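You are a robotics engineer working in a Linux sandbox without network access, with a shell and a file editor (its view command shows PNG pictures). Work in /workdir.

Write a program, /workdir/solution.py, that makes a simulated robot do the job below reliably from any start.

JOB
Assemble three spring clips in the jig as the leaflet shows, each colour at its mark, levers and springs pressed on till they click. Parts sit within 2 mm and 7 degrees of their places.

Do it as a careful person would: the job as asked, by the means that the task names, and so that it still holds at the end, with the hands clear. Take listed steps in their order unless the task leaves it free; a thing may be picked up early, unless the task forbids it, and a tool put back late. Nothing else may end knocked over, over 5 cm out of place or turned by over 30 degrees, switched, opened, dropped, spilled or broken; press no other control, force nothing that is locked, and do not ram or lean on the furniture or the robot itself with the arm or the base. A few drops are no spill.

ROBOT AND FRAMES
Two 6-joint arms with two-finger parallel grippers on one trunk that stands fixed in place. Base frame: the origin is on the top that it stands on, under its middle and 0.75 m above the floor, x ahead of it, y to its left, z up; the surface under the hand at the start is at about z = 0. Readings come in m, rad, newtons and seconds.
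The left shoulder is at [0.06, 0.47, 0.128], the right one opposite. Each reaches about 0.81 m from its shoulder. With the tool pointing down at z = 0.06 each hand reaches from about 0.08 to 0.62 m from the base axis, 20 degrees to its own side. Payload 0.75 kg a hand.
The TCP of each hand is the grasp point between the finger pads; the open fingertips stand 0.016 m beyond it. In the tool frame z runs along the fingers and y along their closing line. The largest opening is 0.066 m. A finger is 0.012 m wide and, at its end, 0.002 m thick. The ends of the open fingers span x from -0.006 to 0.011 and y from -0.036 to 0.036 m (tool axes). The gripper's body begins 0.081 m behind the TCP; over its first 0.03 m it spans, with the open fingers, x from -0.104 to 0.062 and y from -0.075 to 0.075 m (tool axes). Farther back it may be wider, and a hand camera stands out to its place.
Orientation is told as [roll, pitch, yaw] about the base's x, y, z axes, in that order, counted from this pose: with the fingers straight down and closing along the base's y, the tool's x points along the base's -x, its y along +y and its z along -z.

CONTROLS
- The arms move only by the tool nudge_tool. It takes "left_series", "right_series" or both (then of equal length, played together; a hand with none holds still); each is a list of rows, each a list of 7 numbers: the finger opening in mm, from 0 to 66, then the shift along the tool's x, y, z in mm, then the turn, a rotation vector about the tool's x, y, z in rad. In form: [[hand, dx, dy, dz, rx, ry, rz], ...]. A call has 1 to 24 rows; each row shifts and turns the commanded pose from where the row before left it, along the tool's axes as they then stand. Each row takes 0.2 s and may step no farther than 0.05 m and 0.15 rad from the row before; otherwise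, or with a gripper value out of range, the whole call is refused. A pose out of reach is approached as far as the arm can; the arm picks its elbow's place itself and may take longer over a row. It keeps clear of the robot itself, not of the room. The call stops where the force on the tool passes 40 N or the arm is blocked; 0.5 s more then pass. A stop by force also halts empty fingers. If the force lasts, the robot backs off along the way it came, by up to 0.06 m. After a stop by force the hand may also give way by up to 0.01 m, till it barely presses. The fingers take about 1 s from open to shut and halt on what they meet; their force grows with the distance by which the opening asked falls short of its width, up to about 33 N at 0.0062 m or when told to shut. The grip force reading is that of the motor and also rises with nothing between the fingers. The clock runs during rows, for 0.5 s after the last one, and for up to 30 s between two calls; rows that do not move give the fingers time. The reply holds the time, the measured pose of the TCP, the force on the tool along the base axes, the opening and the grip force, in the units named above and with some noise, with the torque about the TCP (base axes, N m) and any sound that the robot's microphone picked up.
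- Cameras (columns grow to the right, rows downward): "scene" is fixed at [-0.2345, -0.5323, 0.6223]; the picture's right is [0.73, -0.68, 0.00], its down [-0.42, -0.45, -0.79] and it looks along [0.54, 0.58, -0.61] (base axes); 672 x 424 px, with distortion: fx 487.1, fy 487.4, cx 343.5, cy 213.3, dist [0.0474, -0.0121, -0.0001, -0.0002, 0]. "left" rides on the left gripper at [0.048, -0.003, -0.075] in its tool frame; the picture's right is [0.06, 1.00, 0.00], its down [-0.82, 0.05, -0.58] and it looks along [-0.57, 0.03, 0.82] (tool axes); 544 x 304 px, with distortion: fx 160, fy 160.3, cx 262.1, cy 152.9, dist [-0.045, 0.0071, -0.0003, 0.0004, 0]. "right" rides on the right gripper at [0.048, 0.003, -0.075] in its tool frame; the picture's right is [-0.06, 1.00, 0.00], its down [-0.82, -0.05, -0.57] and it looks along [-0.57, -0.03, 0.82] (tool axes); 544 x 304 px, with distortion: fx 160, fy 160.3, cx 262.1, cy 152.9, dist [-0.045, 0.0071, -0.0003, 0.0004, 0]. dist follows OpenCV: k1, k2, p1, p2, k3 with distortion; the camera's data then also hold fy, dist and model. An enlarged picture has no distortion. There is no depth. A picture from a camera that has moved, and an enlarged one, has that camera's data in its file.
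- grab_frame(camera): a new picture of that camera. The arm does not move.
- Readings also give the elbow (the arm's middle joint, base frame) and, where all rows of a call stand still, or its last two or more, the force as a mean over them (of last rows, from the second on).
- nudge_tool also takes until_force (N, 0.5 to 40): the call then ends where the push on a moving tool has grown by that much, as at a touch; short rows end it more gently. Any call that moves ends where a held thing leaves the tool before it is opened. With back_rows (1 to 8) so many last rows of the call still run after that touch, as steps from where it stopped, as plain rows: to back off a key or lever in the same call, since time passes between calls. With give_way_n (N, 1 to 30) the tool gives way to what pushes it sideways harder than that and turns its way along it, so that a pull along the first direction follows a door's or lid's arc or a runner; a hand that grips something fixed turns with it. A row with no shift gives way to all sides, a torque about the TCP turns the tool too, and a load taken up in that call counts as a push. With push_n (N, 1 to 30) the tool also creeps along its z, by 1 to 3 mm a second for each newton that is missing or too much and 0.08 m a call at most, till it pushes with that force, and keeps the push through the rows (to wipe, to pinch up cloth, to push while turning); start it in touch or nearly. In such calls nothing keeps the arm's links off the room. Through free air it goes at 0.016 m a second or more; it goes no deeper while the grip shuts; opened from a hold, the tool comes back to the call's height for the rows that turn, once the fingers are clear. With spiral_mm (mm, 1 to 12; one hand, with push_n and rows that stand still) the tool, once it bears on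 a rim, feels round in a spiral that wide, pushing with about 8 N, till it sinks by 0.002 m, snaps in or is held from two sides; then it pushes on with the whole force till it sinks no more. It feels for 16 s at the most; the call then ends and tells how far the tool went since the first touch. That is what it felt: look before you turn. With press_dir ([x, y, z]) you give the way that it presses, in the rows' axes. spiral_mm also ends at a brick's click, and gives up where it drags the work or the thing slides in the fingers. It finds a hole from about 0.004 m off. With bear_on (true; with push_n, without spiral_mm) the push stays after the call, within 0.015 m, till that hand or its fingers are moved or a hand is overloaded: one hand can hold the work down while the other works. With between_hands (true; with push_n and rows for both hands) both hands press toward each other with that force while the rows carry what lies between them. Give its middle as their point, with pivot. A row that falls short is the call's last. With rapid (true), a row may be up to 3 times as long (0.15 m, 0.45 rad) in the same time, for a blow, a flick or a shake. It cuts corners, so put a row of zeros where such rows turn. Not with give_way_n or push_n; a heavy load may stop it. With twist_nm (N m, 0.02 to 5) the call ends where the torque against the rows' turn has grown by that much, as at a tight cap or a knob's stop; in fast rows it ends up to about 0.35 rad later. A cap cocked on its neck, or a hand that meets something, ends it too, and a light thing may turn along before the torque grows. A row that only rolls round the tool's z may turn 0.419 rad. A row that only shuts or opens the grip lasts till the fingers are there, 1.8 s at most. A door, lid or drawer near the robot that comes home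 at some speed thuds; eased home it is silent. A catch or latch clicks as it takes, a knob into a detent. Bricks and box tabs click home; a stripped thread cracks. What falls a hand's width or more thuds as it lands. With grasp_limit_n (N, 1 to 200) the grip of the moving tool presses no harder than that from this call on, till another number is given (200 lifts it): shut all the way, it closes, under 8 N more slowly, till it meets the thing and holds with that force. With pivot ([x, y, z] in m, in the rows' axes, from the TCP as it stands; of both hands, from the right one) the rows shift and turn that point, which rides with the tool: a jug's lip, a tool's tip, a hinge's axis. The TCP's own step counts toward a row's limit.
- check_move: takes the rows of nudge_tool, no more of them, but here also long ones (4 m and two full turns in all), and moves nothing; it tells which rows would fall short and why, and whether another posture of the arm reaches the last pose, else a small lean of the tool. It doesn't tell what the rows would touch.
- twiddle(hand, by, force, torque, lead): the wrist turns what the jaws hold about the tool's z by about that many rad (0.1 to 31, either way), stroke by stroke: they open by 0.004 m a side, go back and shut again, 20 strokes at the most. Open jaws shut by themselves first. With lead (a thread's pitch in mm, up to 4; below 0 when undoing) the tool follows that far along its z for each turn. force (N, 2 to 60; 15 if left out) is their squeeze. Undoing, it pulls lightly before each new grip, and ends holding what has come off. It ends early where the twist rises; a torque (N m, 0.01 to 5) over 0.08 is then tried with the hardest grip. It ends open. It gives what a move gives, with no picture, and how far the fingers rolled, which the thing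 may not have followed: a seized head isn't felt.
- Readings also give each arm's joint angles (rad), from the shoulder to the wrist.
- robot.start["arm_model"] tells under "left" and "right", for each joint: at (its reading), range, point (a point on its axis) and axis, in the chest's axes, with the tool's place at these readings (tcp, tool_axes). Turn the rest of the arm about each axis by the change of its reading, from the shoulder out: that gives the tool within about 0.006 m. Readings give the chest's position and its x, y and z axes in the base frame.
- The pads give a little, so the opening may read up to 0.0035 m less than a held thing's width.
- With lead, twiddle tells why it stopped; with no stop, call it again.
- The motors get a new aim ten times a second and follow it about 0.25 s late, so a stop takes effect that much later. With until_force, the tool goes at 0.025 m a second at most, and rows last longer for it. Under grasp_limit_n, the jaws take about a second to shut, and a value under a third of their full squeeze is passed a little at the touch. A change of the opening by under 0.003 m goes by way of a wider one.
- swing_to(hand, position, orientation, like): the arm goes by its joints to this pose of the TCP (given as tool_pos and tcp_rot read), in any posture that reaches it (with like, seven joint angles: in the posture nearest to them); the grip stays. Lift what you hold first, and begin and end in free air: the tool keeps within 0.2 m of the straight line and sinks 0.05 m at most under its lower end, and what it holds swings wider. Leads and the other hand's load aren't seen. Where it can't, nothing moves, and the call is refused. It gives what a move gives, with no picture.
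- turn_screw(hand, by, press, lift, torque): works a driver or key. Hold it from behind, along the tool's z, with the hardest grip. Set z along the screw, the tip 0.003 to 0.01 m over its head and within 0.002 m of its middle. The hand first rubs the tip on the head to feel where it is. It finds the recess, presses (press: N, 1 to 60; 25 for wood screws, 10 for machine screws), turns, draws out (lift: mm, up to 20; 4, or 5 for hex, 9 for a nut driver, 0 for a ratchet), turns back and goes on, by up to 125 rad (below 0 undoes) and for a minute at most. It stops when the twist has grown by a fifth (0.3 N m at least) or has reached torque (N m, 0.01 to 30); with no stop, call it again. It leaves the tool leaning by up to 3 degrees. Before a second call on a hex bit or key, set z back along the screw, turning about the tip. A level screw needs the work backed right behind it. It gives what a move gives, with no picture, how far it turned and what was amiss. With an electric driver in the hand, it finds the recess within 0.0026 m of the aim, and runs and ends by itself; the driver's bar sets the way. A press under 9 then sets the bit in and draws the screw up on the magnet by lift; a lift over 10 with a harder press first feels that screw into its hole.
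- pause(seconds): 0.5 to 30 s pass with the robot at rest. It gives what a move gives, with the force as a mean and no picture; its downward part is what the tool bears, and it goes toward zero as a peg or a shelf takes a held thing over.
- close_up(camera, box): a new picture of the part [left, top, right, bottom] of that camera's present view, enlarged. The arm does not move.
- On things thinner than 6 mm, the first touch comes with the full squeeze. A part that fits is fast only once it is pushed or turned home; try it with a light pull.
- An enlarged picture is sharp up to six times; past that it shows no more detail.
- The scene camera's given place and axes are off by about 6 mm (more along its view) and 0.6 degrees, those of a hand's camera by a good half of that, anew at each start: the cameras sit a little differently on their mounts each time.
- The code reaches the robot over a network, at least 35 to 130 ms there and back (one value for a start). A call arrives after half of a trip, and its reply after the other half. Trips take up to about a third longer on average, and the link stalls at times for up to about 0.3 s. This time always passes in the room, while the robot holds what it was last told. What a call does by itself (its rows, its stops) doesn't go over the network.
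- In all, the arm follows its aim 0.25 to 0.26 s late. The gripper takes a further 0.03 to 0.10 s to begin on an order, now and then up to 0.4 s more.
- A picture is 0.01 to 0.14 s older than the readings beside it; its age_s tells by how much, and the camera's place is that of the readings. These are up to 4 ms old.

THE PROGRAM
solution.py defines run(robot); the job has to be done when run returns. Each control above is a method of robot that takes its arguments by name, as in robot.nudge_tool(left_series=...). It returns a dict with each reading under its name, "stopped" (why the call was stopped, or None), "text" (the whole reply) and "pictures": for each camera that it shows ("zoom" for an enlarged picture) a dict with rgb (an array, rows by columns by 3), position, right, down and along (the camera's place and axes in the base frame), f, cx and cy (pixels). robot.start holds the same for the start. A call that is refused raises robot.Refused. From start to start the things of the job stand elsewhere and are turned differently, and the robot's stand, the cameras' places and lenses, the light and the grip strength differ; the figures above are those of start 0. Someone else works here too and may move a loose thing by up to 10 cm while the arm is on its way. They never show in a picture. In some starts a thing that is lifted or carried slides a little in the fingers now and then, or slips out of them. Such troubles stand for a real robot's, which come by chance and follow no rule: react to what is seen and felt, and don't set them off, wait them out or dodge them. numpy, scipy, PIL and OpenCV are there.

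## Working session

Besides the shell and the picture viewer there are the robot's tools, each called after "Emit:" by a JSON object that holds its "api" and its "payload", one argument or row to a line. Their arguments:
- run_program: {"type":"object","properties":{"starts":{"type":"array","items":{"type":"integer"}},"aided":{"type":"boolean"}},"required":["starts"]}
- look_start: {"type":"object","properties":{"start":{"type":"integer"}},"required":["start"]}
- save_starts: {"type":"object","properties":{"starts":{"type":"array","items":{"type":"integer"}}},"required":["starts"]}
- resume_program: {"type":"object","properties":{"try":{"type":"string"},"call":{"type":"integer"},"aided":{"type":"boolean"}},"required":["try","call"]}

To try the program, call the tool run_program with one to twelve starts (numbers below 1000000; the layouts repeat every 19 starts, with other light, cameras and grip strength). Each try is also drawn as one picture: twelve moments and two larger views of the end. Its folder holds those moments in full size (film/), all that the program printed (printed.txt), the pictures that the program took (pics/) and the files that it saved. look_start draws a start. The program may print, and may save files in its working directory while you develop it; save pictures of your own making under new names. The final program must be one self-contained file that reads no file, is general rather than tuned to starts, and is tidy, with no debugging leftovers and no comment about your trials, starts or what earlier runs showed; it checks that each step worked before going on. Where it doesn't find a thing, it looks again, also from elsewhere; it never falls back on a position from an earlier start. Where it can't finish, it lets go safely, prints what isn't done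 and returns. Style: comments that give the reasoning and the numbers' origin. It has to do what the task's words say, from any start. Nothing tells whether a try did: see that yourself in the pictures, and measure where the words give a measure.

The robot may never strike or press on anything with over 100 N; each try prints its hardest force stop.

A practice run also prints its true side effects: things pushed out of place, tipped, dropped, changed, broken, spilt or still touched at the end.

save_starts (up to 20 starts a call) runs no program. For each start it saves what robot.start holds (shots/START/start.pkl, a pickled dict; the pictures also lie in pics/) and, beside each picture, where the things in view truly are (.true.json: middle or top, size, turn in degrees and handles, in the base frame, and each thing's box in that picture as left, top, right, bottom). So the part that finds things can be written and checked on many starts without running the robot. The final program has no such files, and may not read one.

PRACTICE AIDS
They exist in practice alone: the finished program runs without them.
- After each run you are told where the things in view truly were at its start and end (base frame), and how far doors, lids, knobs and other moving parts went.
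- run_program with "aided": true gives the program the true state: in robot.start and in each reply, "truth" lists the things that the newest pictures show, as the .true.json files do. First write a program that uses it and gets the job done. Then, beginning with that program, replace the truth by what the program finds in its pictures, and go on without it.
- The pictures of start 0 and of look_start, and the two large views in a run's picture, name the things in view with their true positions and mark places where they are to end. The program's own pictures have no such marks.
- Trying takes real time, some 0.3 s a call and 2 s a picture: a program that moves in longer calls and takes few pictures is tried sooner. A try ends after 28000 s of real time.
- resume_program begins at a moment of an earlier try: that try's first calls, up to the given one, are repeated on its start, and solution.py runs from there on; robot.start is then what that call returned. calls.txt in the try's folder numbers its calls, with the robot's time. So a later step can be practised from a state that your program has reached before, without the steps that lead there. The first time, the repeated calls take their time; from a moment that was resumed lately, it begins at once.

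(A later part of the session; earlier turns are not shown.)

```bash
cd /workdir; sed -n 280,540p src/60_job.py; cat dev.py exp.py build.sh tri.sh
```

```text
            self.pick(hand, part, pose)
            if self.serves(hand, part, k) and norm(turn_vector(hand.held[:3, :3])) < 0.3:
                return hand
            self.set_down(hand, part)
        raise Trouble(f'the {part.name} does not get to a hand that reaches its nest')

    # Joining

    def assembly(self, k, without=0):
        """The jig with what is in it, but for the last so many parts of nest k.

        The other nests' parts only hide things: with their play they would bend the fit."""
        return sum((part.shape.at(pose) if n == k else part.shape.at(pose).solid()
                    for n, nest in enumerate(self.fitted)
                    for part, pose in nest[:len(nest) - without * (n == k)]), JIG)

    def seat(self, part, k):
        """Where the next part of nest k belongs, in the jig's frame."""
        return (self.fitted[k][-1][1] if self.fitted[k] else NESTS[k]) @ part.seat

    def see_jig(self, hand, view, k, cover, reach):
        """Renew the jig's pose from a picture of nest k; returns it in the hand frame."""
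        shape, spread = self.assembly(k), (4, 4, 4, 0.03, 0.03, 0.05)
        guess = inv(hand.pose) @ hand.jig
        jig, quality = view.fit(shape, guess, spread, cover)
        if reach > 8 or quality < 0.6:
            guesses = [guess @ NESTS[k] @ flat(z=z, yaw=yaw) @ inv(NESTS[k])
                       for z in (0, -5, 5) for yaw in (0, -0.04, 0.04)]
            fits = [view.fit(shape, start, spread, cover, radii=(9, 7, 5, 4, 3, 2, 2))
                    for start in view.hunt(shape, guesses, reach, cover, grain=0.7)[:3]]
            jig, quality = view.fit(shape, best_of(fits + [(jig, quality)])[0], spread, cover)
        say('  jig', quality, hand.pose @ jig)
        # From close by little shows but black edges on black; then the last pose vouches for it.
        if quality < (0.45 if reach > 8 else 0.3):
            raise Trouble('the nest does not show as it should')
        hand.learn_jig(jig)
        return jig

    def see_held(self, hand, view, part):
        """Renew the held part's pose, for it may have slid, tipped or turned between the pads."""
        # The fingers hide a spring's legs, and without them its distance and tilt do not show.
        free = 0.0 if part is SPRING_PART else 1.0
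        spread = (2, 1, 0.05 + 2 * free, 0.02, 0.005 + 0.1 * free, 0.1)
        fits = []
        for reach, pitches, yaws in ((6, (0, -0.1, 0.1), (0,)), (14, (0, -0.2, 0.2), (0, -0.17, 0.17))):
            guesses = [hand.held @ frame(turn([0, pitch * free, yaw]), (0, 0, z * free))
                       for pitch in pitches for yaw in yaws for z in (0, -2, 2)]
            fits.append(view.find(part.shape, guesses, reach, spread, hand.fingers()))
            if fits[-1][1] > 0.7:
                break
        held, quality = best_of(fits)
        if quality < 0.4:
            raise Trouble(f'the {part.name} does not show in the fingers')
        if norm(difference(held, hand.held) * [1, 1, 1, 30, 30, 30]) > 2: say('SLID', hand.held, held, hand.gap)
        hand.held = held
        if (abs(inv(held) - part.grasp)[[0, 2], 3] > part.leeway).any() or tilt_of(held) > 0.35:
            raise Trouble(f'the {part.name} has slid too far in the fingers')

    def sight(self, hand, part, k, reach):
        """One picture of the held part and its seat; returns the seat's pose in the hand frame."""
        if not hand.holding:
            raise Trouble(f'the {part.name} has slipped out')
        view = hand.look(put(hand.held, (-3, 0, -3)), part.zoom if reach < 8 else 2.6)
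        self.see_held(hand, view, part)
        cover = hand.fingers() + part.shape.at(hand.held).solid()
        jig = self.see_jig(hand, view, k, cover, reach)
        if self.fitted[k]:   # what it goes on has some play in the nest
            below, pose = self.fitted[k][-1]
            seen, quality = view.fit(below.shape, jig @ pose, (0.3, 0.3, 0.01, 1e-4, 1e-4, 0.01),
                                     cover + self.assembly(k, 1).at(jig).solid(), radii=(3, 3, 2, 2))
            if quality > 0.6:
                return seen @ part.seat
            if quality < 0.3:
                raise Trouble(f'the {below.name} no longer sits in its nest')
        return jig @ self.seat(part, k)

    def started(self, part, place):
        """Whether a part at this pose from its seat is in what guides it."""
        return (place[2, 3] < part.entry - 1.5 and (abs(place[:2, 3]) < part.play + 1).all()
                and tilt_of(place) < 0.15 and abs(yaw_of(place)) < 0.15)

    def insert(self, hand, part, k):
        """Put the held part into what guides it, as far as it goes in the fingers, and let go.

        The last millimetres down go astray now and then, by more than the play. Then the part
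        lands lightly on the rim, and is lifted for another go.
        """
        hand.clicked = False
        self.travel(hand, hand.leaning(raised(hand.jig @ self.seat(part, k) @ inv(hand.held), part.entry + 18)))
        stalls = 0
        for look in range(24):
            seat = self.sight(hand, part, k, 6 if look else 20)
            place = inv(seat) @ hand.held
            say('part in seat', place)
            clearance = place[2, 3] - part.entry
            hover = flat(*-1.8 * hand.arc()) @ raised(hand.pose @ seat @ inv(hand.held), part.entry)
            if hand.clicked or self.started(part, place):
                if part is not SPRING_PART:   # with a spring the fingers would meet the lever
                    hand.press(place[2, 3], 4 if part is BASE_PART else 20)
                return self.let_go(hand, part.width)
            if clearance < 0.7:
                hand.move(raised(hand.pose, 3 - clearance))
            elif clearance > 7 or abs(place[:2, 3]).max() > 3:
                hand.settle(raised(hover, 2), (1.2, 1.2, 1.5))
            elif hand.settle(hover, (*part.play / 2, 0.9)):
                hand.sink(4.8)
            elif stalls < 4:
                stalls += 1
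                hand.move(raised(hand.pose, 3))
            else:
                break
        raise Trouble(f'the {part.name} does not go in')

    def inspect(self, hand, part, k, reach=6):
        """From above nest k: the part's pose from its seat, or None if it has not started there."""
        hand.grip(50)
        seat = self.seat(part, k)
        jig = inv(hand.pose) @ hand.jig
        view = hand.look(put(jig @ seat, (0, 0, 3)), min(part.zoom, 4) if reach < 8 else 3)
        jig = self.see_jig(hand, view, k, hand.fingers() + part.shape.at(jig @ seat).solid(), reach)
        guesses = [jig @ seat @ flat(z=z, yaw=yaw)
                   for z in np.arange(0, part.entry + 1, 1.5) for yaw in (0, -0.08, 0.08)]
        # A spring that stands high looks much like one shifted along x, which its slots rule out.
        shift, slide = (0, 0.2) if part is SPRING_PART else (3, 1)
        pose, quality = view.find(part.shape, guesses, shift, (slide, 1, 3, 0.1, 0.1, 0.05),
                                  hand.fingers() + self.assembly(k).at(jig).solid())
        place = inv(jig @ seat) @ pose
        say(part.name, 'in seat', place, view.colour_at(put(pose, part.probes)) / hand.grey)
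        there = quality > 0.55 and part.shows(view, pose, hand.grey)
        return place if there and self.started(part, place) else None

    def push_home(self, hand, part, k, place):
        """Press on the part with the shut fingertips; a lever or a spring, till it clicks."""
        top = (hand.jig @ self.seat(part, k) @ levelled(place)
               @ (flat(z=SPRING_HEIGHT) if part is SPRING_PART else flat(x=-2, z=3.6)))
        hand.grip(3)   # a little apart, they straddle the ridge of a spring
        hand.move(raised(top, 6))
        if hand.settle(raised(top, 2.5), (1.0, 0.7, 1.0)):
            hand.press(2.5 + place[2, 3], 8 if part is BASE_PART else 26)
        hand.move(hand.leaning(raised(hand.pose, 20)))

    def finish(self, hand, part, k, place):
        """Press a part that has started till it is home, and note it as fitted."""
        for push in range(6):
            if place is None:
                raise Trouble(f'the {part.name} is not in its place')
            # A click tells that it is home. A base makes none, and one may have gone unheard.
            level = -1.5 < place[2, 3] < 0.9 and tilt_of(place) < 0.05
            if hand.clicked or (level and (part is BASE_PART or push >= 3)):
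                say('RESULT', part.name, k, hand.clicked, place)
                return self.fitted[k].append((part, self.seat(part, k) @ flat(*place[:2, 3], 0, yaw_of(place))))
            if push < 5:
                self.push_home(hand, part, k, place)
                place = self.inspect(hand, part, k)
        raise Trouble(f'the {part.name} does not go home')

    def recover(self, part, k):
        """After a trouble: free the hand and see how things stand, first of all in the nest."""
        hand = self.working
        where = hand.pose[:2, 3]
        hand.move(hand.leaning(raised(hand.pose, 15)))
        if hand.holding:
            return self.set_down(hand, part)
        hand.held = None
        hand.opening = 50
        server = hand if self.serves(hand, part, k) else self.server(k)
        self.travel(server, server.leaning(raised(server.jig @ self.seat(part, k) @ part.grasp, 26)))
        place = self.inspect(server, part, k, 20)
        if place is not None:
            return self.finish(server, part, k, place)
        self.seen = [entry for entry in self.seen if norm(entry[1:] - where) > 120]
        for side in (-30, 30):
            self.glance(hand, hand.leaning(flat(min(where[0] + 40, 390), where[1] + side, 210)))

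    def fit(self, part, k):
        """Get the part home in nest k, starting again from what is seen after each trouble."""
        count, self.troubles = len(self.fitted[k]), []
        for hand in self.hands:
            hand.clicked = False
        while len(self.troubles) < 8:
            try:
                if self.troubles:
                    self.recover(part, k)
                if len(self.fitted[k]) == count:
                    hand = self.fetch(part, k)
                    self.insert(hand, part, k)
                    self.finish(hand, part, k, self.inspect(hand, part, k))
                return
            except Trouble as trouble:
                say('TROUBLE', trouble)
                checkpoint(self)
                self.troubles.append(trouble)
        raise self.troubles[-1]

    def prepare(self):
        """Calibrate the hand cameras, and find the jig and the parts."""
        for hand in self.hands:
            self.park(hand)
            for x in (180, 260, 140, None):   # other ground behind the fingers for each look
                if hand.calibrate():
                    break
                if x is None:
                    raise Trouble(f'the {hand.side} camera does not show the fingers')
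                hand.move(self.spot(hand, x, 230, 225))
        while self.colours is None:
            if self.surveys == 3:
                raise Trouble('the jig is not to be seen')
            self.survey()
        for hand, other in (self.hands, self.hands[::-1]):
            if hand.jig is None:
                hand.jig = other.jig
        # A nearer look teaches each arm how it leans, which may be 6 degrees, before it grasps.
        for hand in sorted(self.hands, key=lambda hand: hand is not self.working):
            k = min(range(3), key=lambda k: self.stretch_at(hand, k))
            self.travel(hand, hand.leaning(raised(hand.jig @ NESTS[k], 90)))
            view = hand.look(put(inv(hand.pose) @ hand.jig @ NESTS[k], (-8, 0, 0)), 2)
            with contextlib.suppress(Trouble):
                self.see_jig(hand, view, k, hand.fingers(), 40)

    def work(self):
        """Follow the leaflet as far as it goes; returns what is not done."""
        undone = []
        for stage in range(3):
            for k in (0, 2, 1):
                part = [BASE_PART, LEVER_PARTS[self.colours[k]], SPRING_PART][stage]
                try:
                    if len(self.fitted[k]) < stage:
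                        raise Trouble('what it goes on is missing')
                    self.fit(part, k)
                except Trouble as trouble:
                    undone.append(f'the {part.name} at the {self.colours[k]} mark ({trouble})')
                    self.free(part)
                checkpoint(self)
        return undone

    def free(self, part):
        """Empty the working hand, on the table if it can get there."""
        hand = self.working
        for _ in range(3):
            with contextlib.suppress(Trouble):
                if hand and hand.holding:
                    self.set_down(hand, part)


def run(robot):
    job = Job(robot)
    try:
        job.prepare()
        checkpoint(job)
        undone = job.work()
    except Trouble as trouble:
        undone = [f'all three clips ({trouble})']
    if job.working:
        with contextlib.suppress(Trouble):
            job.park(job.working)
    print('Not done: ' + '; '.join(undone) if undone else 'All three clips are assembled.')

# ------------------------------------------------------------------ development hooks only
import pickle, os, sys
np.set_printoptions(precision=3, suppress=True, linewidth=170)
DEV = dict(n=0, log=[], out='.', t=0, draw=True)
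def desc(T):
    r = np.degrees(Rotation.from_matrix(T[:3, :3]).as_euler('xyz'))
    return '(%.2f %.2f %.2f | %.1f %.1f %.1f)' % (*T[:3, 3], *r)
def overlay(view, shape, pose, cover=Shape(), sc=2, im=None, col=(0, 255, 0)):
    if im is None: im = cv2.resize(view.rgb[:, :, ::-1].astype('u1'), None, fx=sc, fy=sc, interpolation=cv2.INTER_CUBIC)
    p, _ = view.edge_points(shape, pose, cover, 3.0)
    for u in view.project(put(pose, p)):
        cv2.circle(im, tuple(int(x) for x in np.round(((u + .5) * sc - .5) * 16)), 12, col, -1, cv2.LINE_AA, 4)
    return im
class Recorder:
    def __init__(s, robot):
        if not isinstance(robot, Replay): DEV['file'] = open('say.txt', 'w')
        s.robot = robot; s.start = robot.start; s.Refused = robot.Refused
        DEV['log'].append(('start', {}, robot.start))
    def __getattr__(s, name):
        f = getattr(s.robot, name)
        def call(**kw):
            r = f(**kw); DEV['log'].append((name, kw, r)); DEV['n'] += 1; DEV['t'] = r.get('t', DEV['t'])
            if r.get('stopped'): say('STOPPED', r['stopped'])
            extra = [l for l in r.get('text', '').split('\n') if l and not l.startswith(('t:', 'left', 'right', 'chest', 'zoom'))]
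            if extra and name not in ('close_up', 'check_move'): say('TEXT', extra)
            return r
        return call
def say(*a):
    print('[%d %.0fs]' % (DEV['n'], DEV['t']), *[desc(x) if isinstance(x, np.ndarray) and x.shape == (4, 4) else '%.2f' % x if isinstance(x, float) else x for x in a], file=DEV.get('file'), flush=True)
def dump():
    pickle.dump(DEV['log'], open('log.pkl', 'wb'))
def hook():
    fit0, see0, settle0 = View.fit, View.find, Hand.settle
    state = dict(quiet=0)
    def show(view, shape, pose, q, cover):
        name = {id(BASE): 'base', id(LEVER): 'lever', id(SPRING): 'spring'}.get(id(shape), 'jig' if len(shape.edges) > 100 else 'other')
        say('  fit', name, float(q), pose)
        if DEV['draw']:
            view.dbg = overlay(view, shape, pose, cover, im=getattr(view, 'dbg', None), col=(0, 255, 0) if name == 'jig' else (255, 0, 255))
            cv2.imwrite('%s/o%03d.jpg' % (DEV['out'], DEV['n']), view.dbg)
    def fit(self, shape, guess, spread, cover=Shape(), **k):
        r = fit0(self, shape, guess, spread, cover, **k)
        if not state['quiet'] and len(shape.edges) < 150: show(self, shape, *r, cover)
        return r
    def see(view, shape, guesses, reach, spread, cover):
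        state['quiet'] = 1; r = see0(view, shape, guesses, reach, spread, cover); state['quiet'] = 0
        show(view, shape, *r, cover); return r
    def settle(self, pose, lim):
        n, t = DEV['n'], DEV['t']; d0 = difference(pose, self.pose); r = settle0(self, pose, lim)
        say('  settle', r, DEV['n'] - n, 'calls %.0fs' % (DEV['t'] - t), d0[:3].round(1), '->', (difference(pose, self.pose) * [1, 1, 1, 1e3, 1e3, 1e3]).round(2))
        return r
    sj0 = Job.see_jig
    def see_jig(self, hand, view, k, cover, reach):
        j = sj0(self, hand, view, k, cover, reach)
        if DEV['draw']:
            view.dbg = overlay(view, self.assembly(k), j, cover, im=getattr(view, 'dbg', None)); cv2.imwrite('%s/o%03d.jpg' % (DEV['out'], DEV['n']), view.dbg)
        return j
    View.fit, View.find, Hand.settle, Job.see_jig = fit, see, settle, see_jig
class Replay:
    def __init__(s, f): s.log = pickle.load(open(f, 'rb')); s.start = s.log[0][2]; s.i = 0; s.Refused = KeyError
    def __getattr__(s, n):
        def call(**k):
            s.i += 1; assert s.log[s.i][0] == n, (s.i, n); return s.log[s.i][2]
        return call
def checkpoint(J, **extra):
    for H in J.hands: H.send([H.aim]) if 0 else None
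    st = dict(hands=[{k: v for k, v in H.__dict__.items() if k != 'robot'} for H in J.hands],
              rest={k: v for k, v in J.__dict__.items() if k not in ('hands', 'jig', 'fitted', 'working', 'troubles', 'leaflet')}, leaflet=J.leaflet and (J.leaflet.foot, J.leaflet.half), working=J.working and J.hands.index(J.working),
              fitted=[[(p.name, T) for p, T in n] for n in J.fitted], extra=extra)
    try: pickle.dump(st, open('state%d.pkl' % DEV['n'], 'wb'))
    except Exception as e: say('no checkpoint', e)
def restore(robot, path):
    st = pickle.load(open(path, 'rb')); J = Job.__new__(Job); J.__dict__.update(st['rest']); J.hands = []; J.troubles = []; J.leaflet = st.get('leaflet') and Leaflet(*st['leaflet'])
    for d in st['hands']:
        H = Hand.__new__(Hand); H.__dict__.update(d); H.robot = robot; J.hands.append(H)
    P = {p.name: p for p in (BASE_PART, SPRING_PART, *LEVER_PARTS.values())}; J.working = None if st['working'] is None else J.hands[st['working']]
    J.fitted = [[(P[p], T) for p, T in n] for n in st['fitted']]
    DEV['n'] = int(path.split('state')[-1][:-4])
    return J, st['extra']
run0=run
def run(robot):
    robot=Recorder(robot); hook()
    try: run0(robot)
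    except Exception as e:
        import traceback; traceback.print_exc(file=DEV['file']); say('FAILED',e); print('FAILED',e)
    finally: dump()
#!/bin/bash
# ./build.sh          -> clean solution.py ;  ./build.sh exp.py -> library + dev hooks + experiment
cd /workdir
if [ -z "$1" ]; then cat src/*.py > solution.py; else cat src/*.py dev.py "$@" > solution.py; fi
cat src/*.py dev.py > lib.py
python3 -m py_compile solution.py
for d in runs/$1*; do echo == $d $(grep -c "heard: snap" $d/say.txt) snaps; grep -E "TROUBLE|STOPPED|FAILED|TEXT|grasp [^0]|grasp 0 [^0]|grasp 0 0\.|depth [^0]" $d/say.txt | cut -c1-150 | grep -v "heard: snap" | head -${2:-12}; done
```

```bash
cd /workdir; ls runs/030_start40 runs/030_start40/film; python3 - <<'E'
import cv2,glob,numpy as np
ims=[]
for s in (40,44,46,59):
    f=sorted(glob.glob(f'runs/030_start{s}/film/*.png'))
    a,b=cv2.imread(f[0]),cv2.imread(f[-1]); print(a.shape,f[0],f[-1])
    ims.append(np.hstack([a,b]))
im=np.vstack(ims); sc=1400/im.shape[1]
cv2.imwrite('v/leafcheck.png',cv2.resize(im,None,fx=sc,fy=sc,interpolation=cv2.INTER_AREA))
E
```

```text
runs/030_start40:
calls.txt
film
film.png
log.pkl
o004.jpg
o008.jpg
o023.jpg
o026.jpg
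o028.jpg
o032.jpg
o034.jpg
o042.jpg
o046.jpg
o049.jpg
o054.jpg
o061.jpg
o063.jpg
o067.jpg
o069.jpg
o076.jpg
o089.jpg
o093.jpg
o095.jpg
o100.jpg
o104.jpg
o111.jpg
o116.jpg
o123.jpg
o126.jpg
o131.jpg
o133.jpg
o135.jpg
o143.jpg
o148.jpg
o154.jpg
o162.jpg
o164.jpg
o171.jpg
o178.jpg
o181.jpg
o185.jpg
o187.jpg
o194.jpg
o198.jpg
o201.jpg
o206.jpg
o213.jpg
o215.jpg
o220.jpg
o222.jpg
o224.jpg
o228.jpg
o233.jpg
o236.jpg
o254.jpg
o256.jpg
o262.jpg
o264.jpg
o270.jpg
o278.jpg
o280.jpg
o284.jpg
o286.jpg
o292.jpg
o296.jpg
o299.jpg
o327.jpg
o332.jpg
o341.jpg
o348.jpg
o351.jpg
o356.jpg
o358.jpg
o360.jpg
o367.jpg
o372.jpg
o378.jpg
o393.jpg
o397.jpg
o419.jpg
o422.jpg
o427.jpg
o429.jpg
o434.jpg
o439.jpg
o442.jpg
o449.jpg
o451.jpg
o461.jpg
o465.jpg
o479.jpg
o482.jpg
o497.jpg
o499.jpg
o501.jpg
o517.jpg
o522.jpg
o524.jpg
o526.jpg
o532.jpg
o536.jpg
o550.jpg
o554.jpg
o556.jpg
o560.jpg
o564.jpg
o567.jpg
o574.jpg
o576.jpg
o582.jpg
o584.jpg
o596.jpg
o600.jpg
o614.jpg
pics
printed.txt
say.txt
solution.py
state123.pkl
state178.pkl
state213.pkl
state26.pkl
state278.pkl
state348.pkl
state419.pkl
state479.pkl
state61.pkl
state614.pkl

runs/030_start40/film:
00_0s.png
01_44s.png
02_80s.png
03_102s.png
04_149s.png
05_205s.png
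06_284s.png
07_398s.png
08_545s.png
09_641s.png
10_752s.png
11_874s.png
(400, 640, 3) runs/030_start40/film/00_0s.png runs/030_start40/film/11_874s.png
(400, 640, 3) runs/030_start44/film/00_0s.png runs/030_start44/film/11_770s.png
(400, 640, 3) runs/030_start46/film/00_0s.png runs/030_start46/film/11_937s.png
(400, 640, 3) runs/030_start59/film/00_0s.png runs/030_start59/film/11_792s.png
```

View /workdir/v/leafcheck.png

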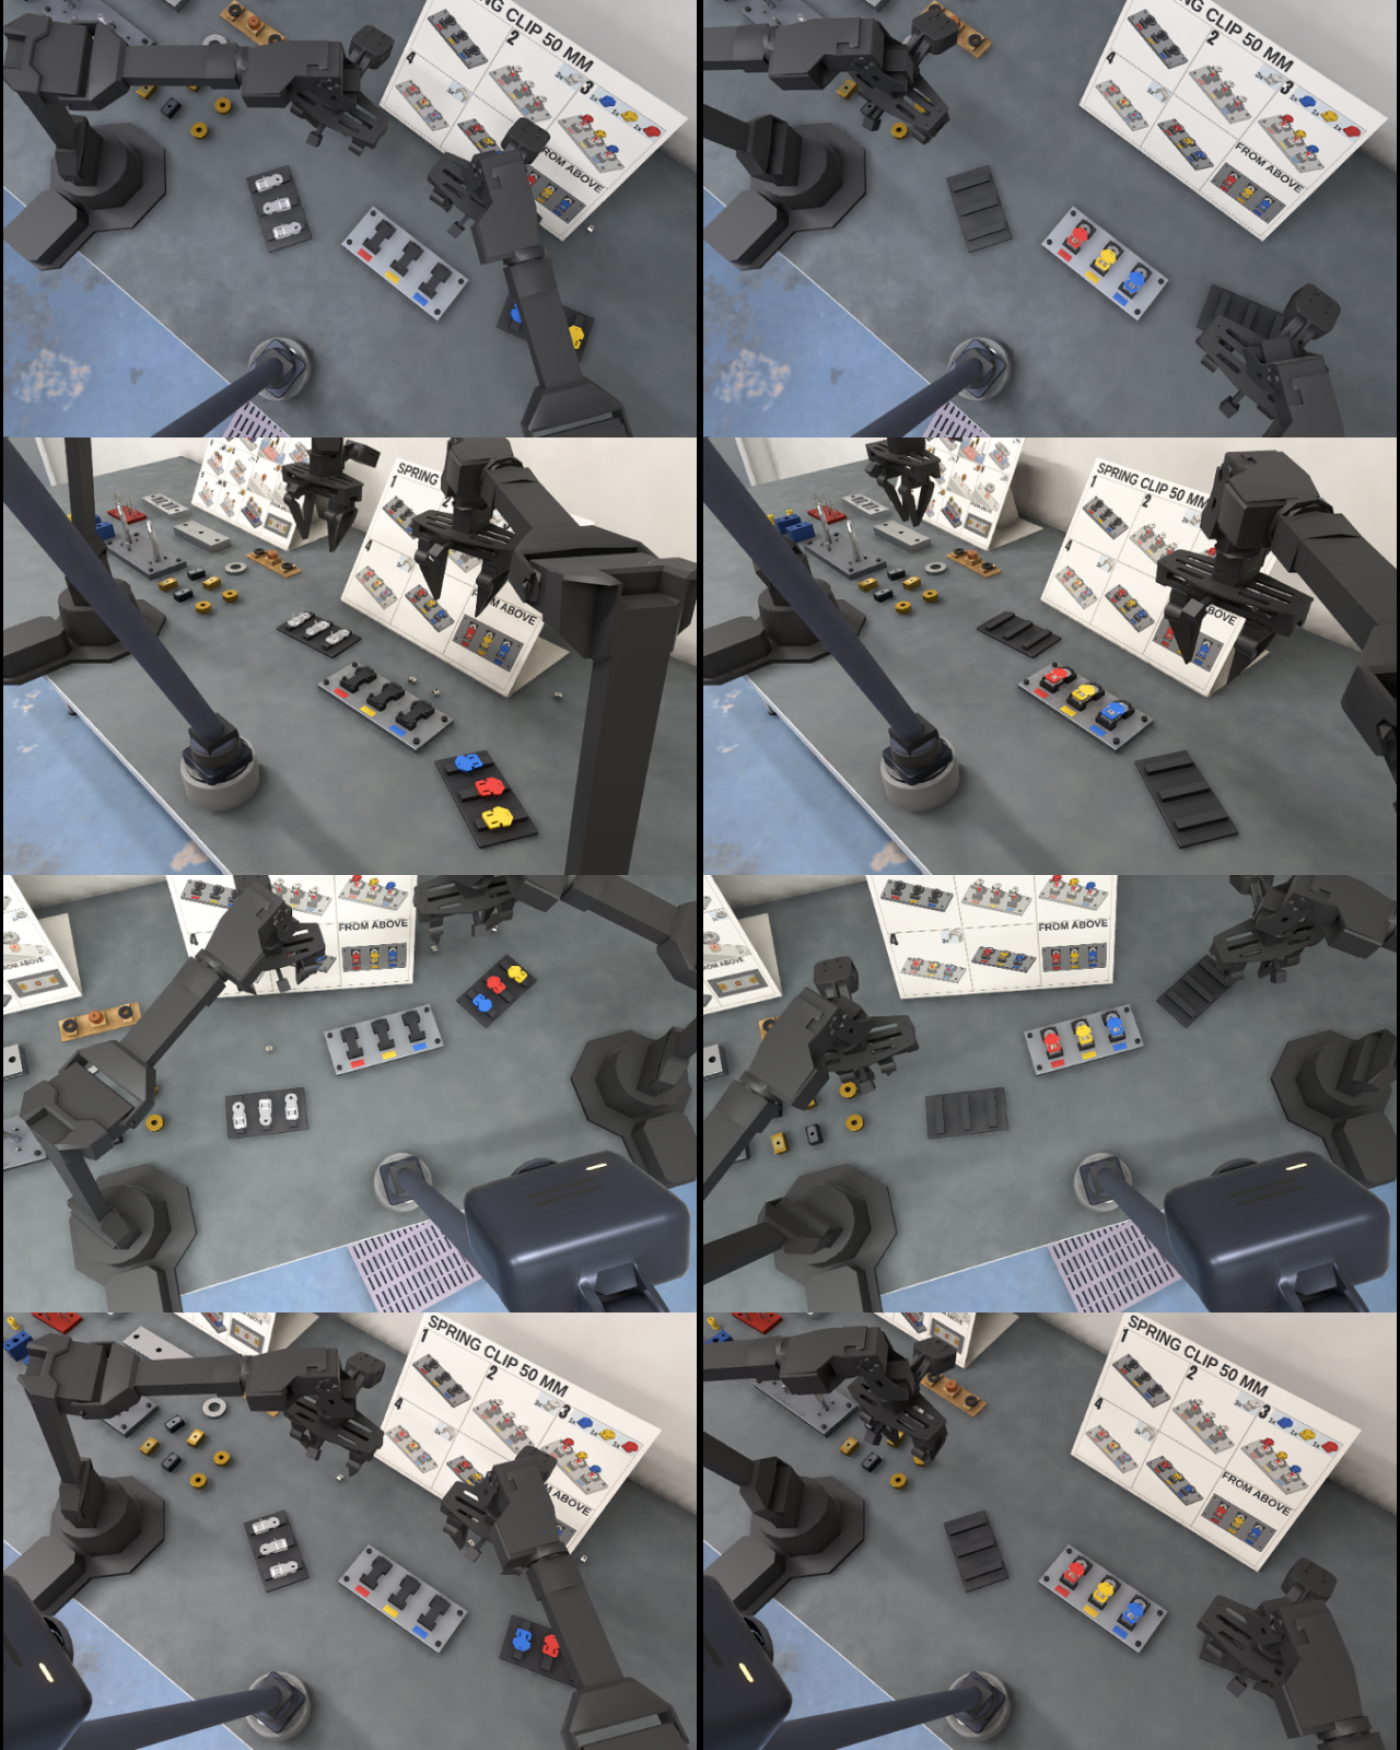

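```bash
cd /workdir; cp -r src src_v4; ./build.sh exp.py
```

```text
(no output)
```

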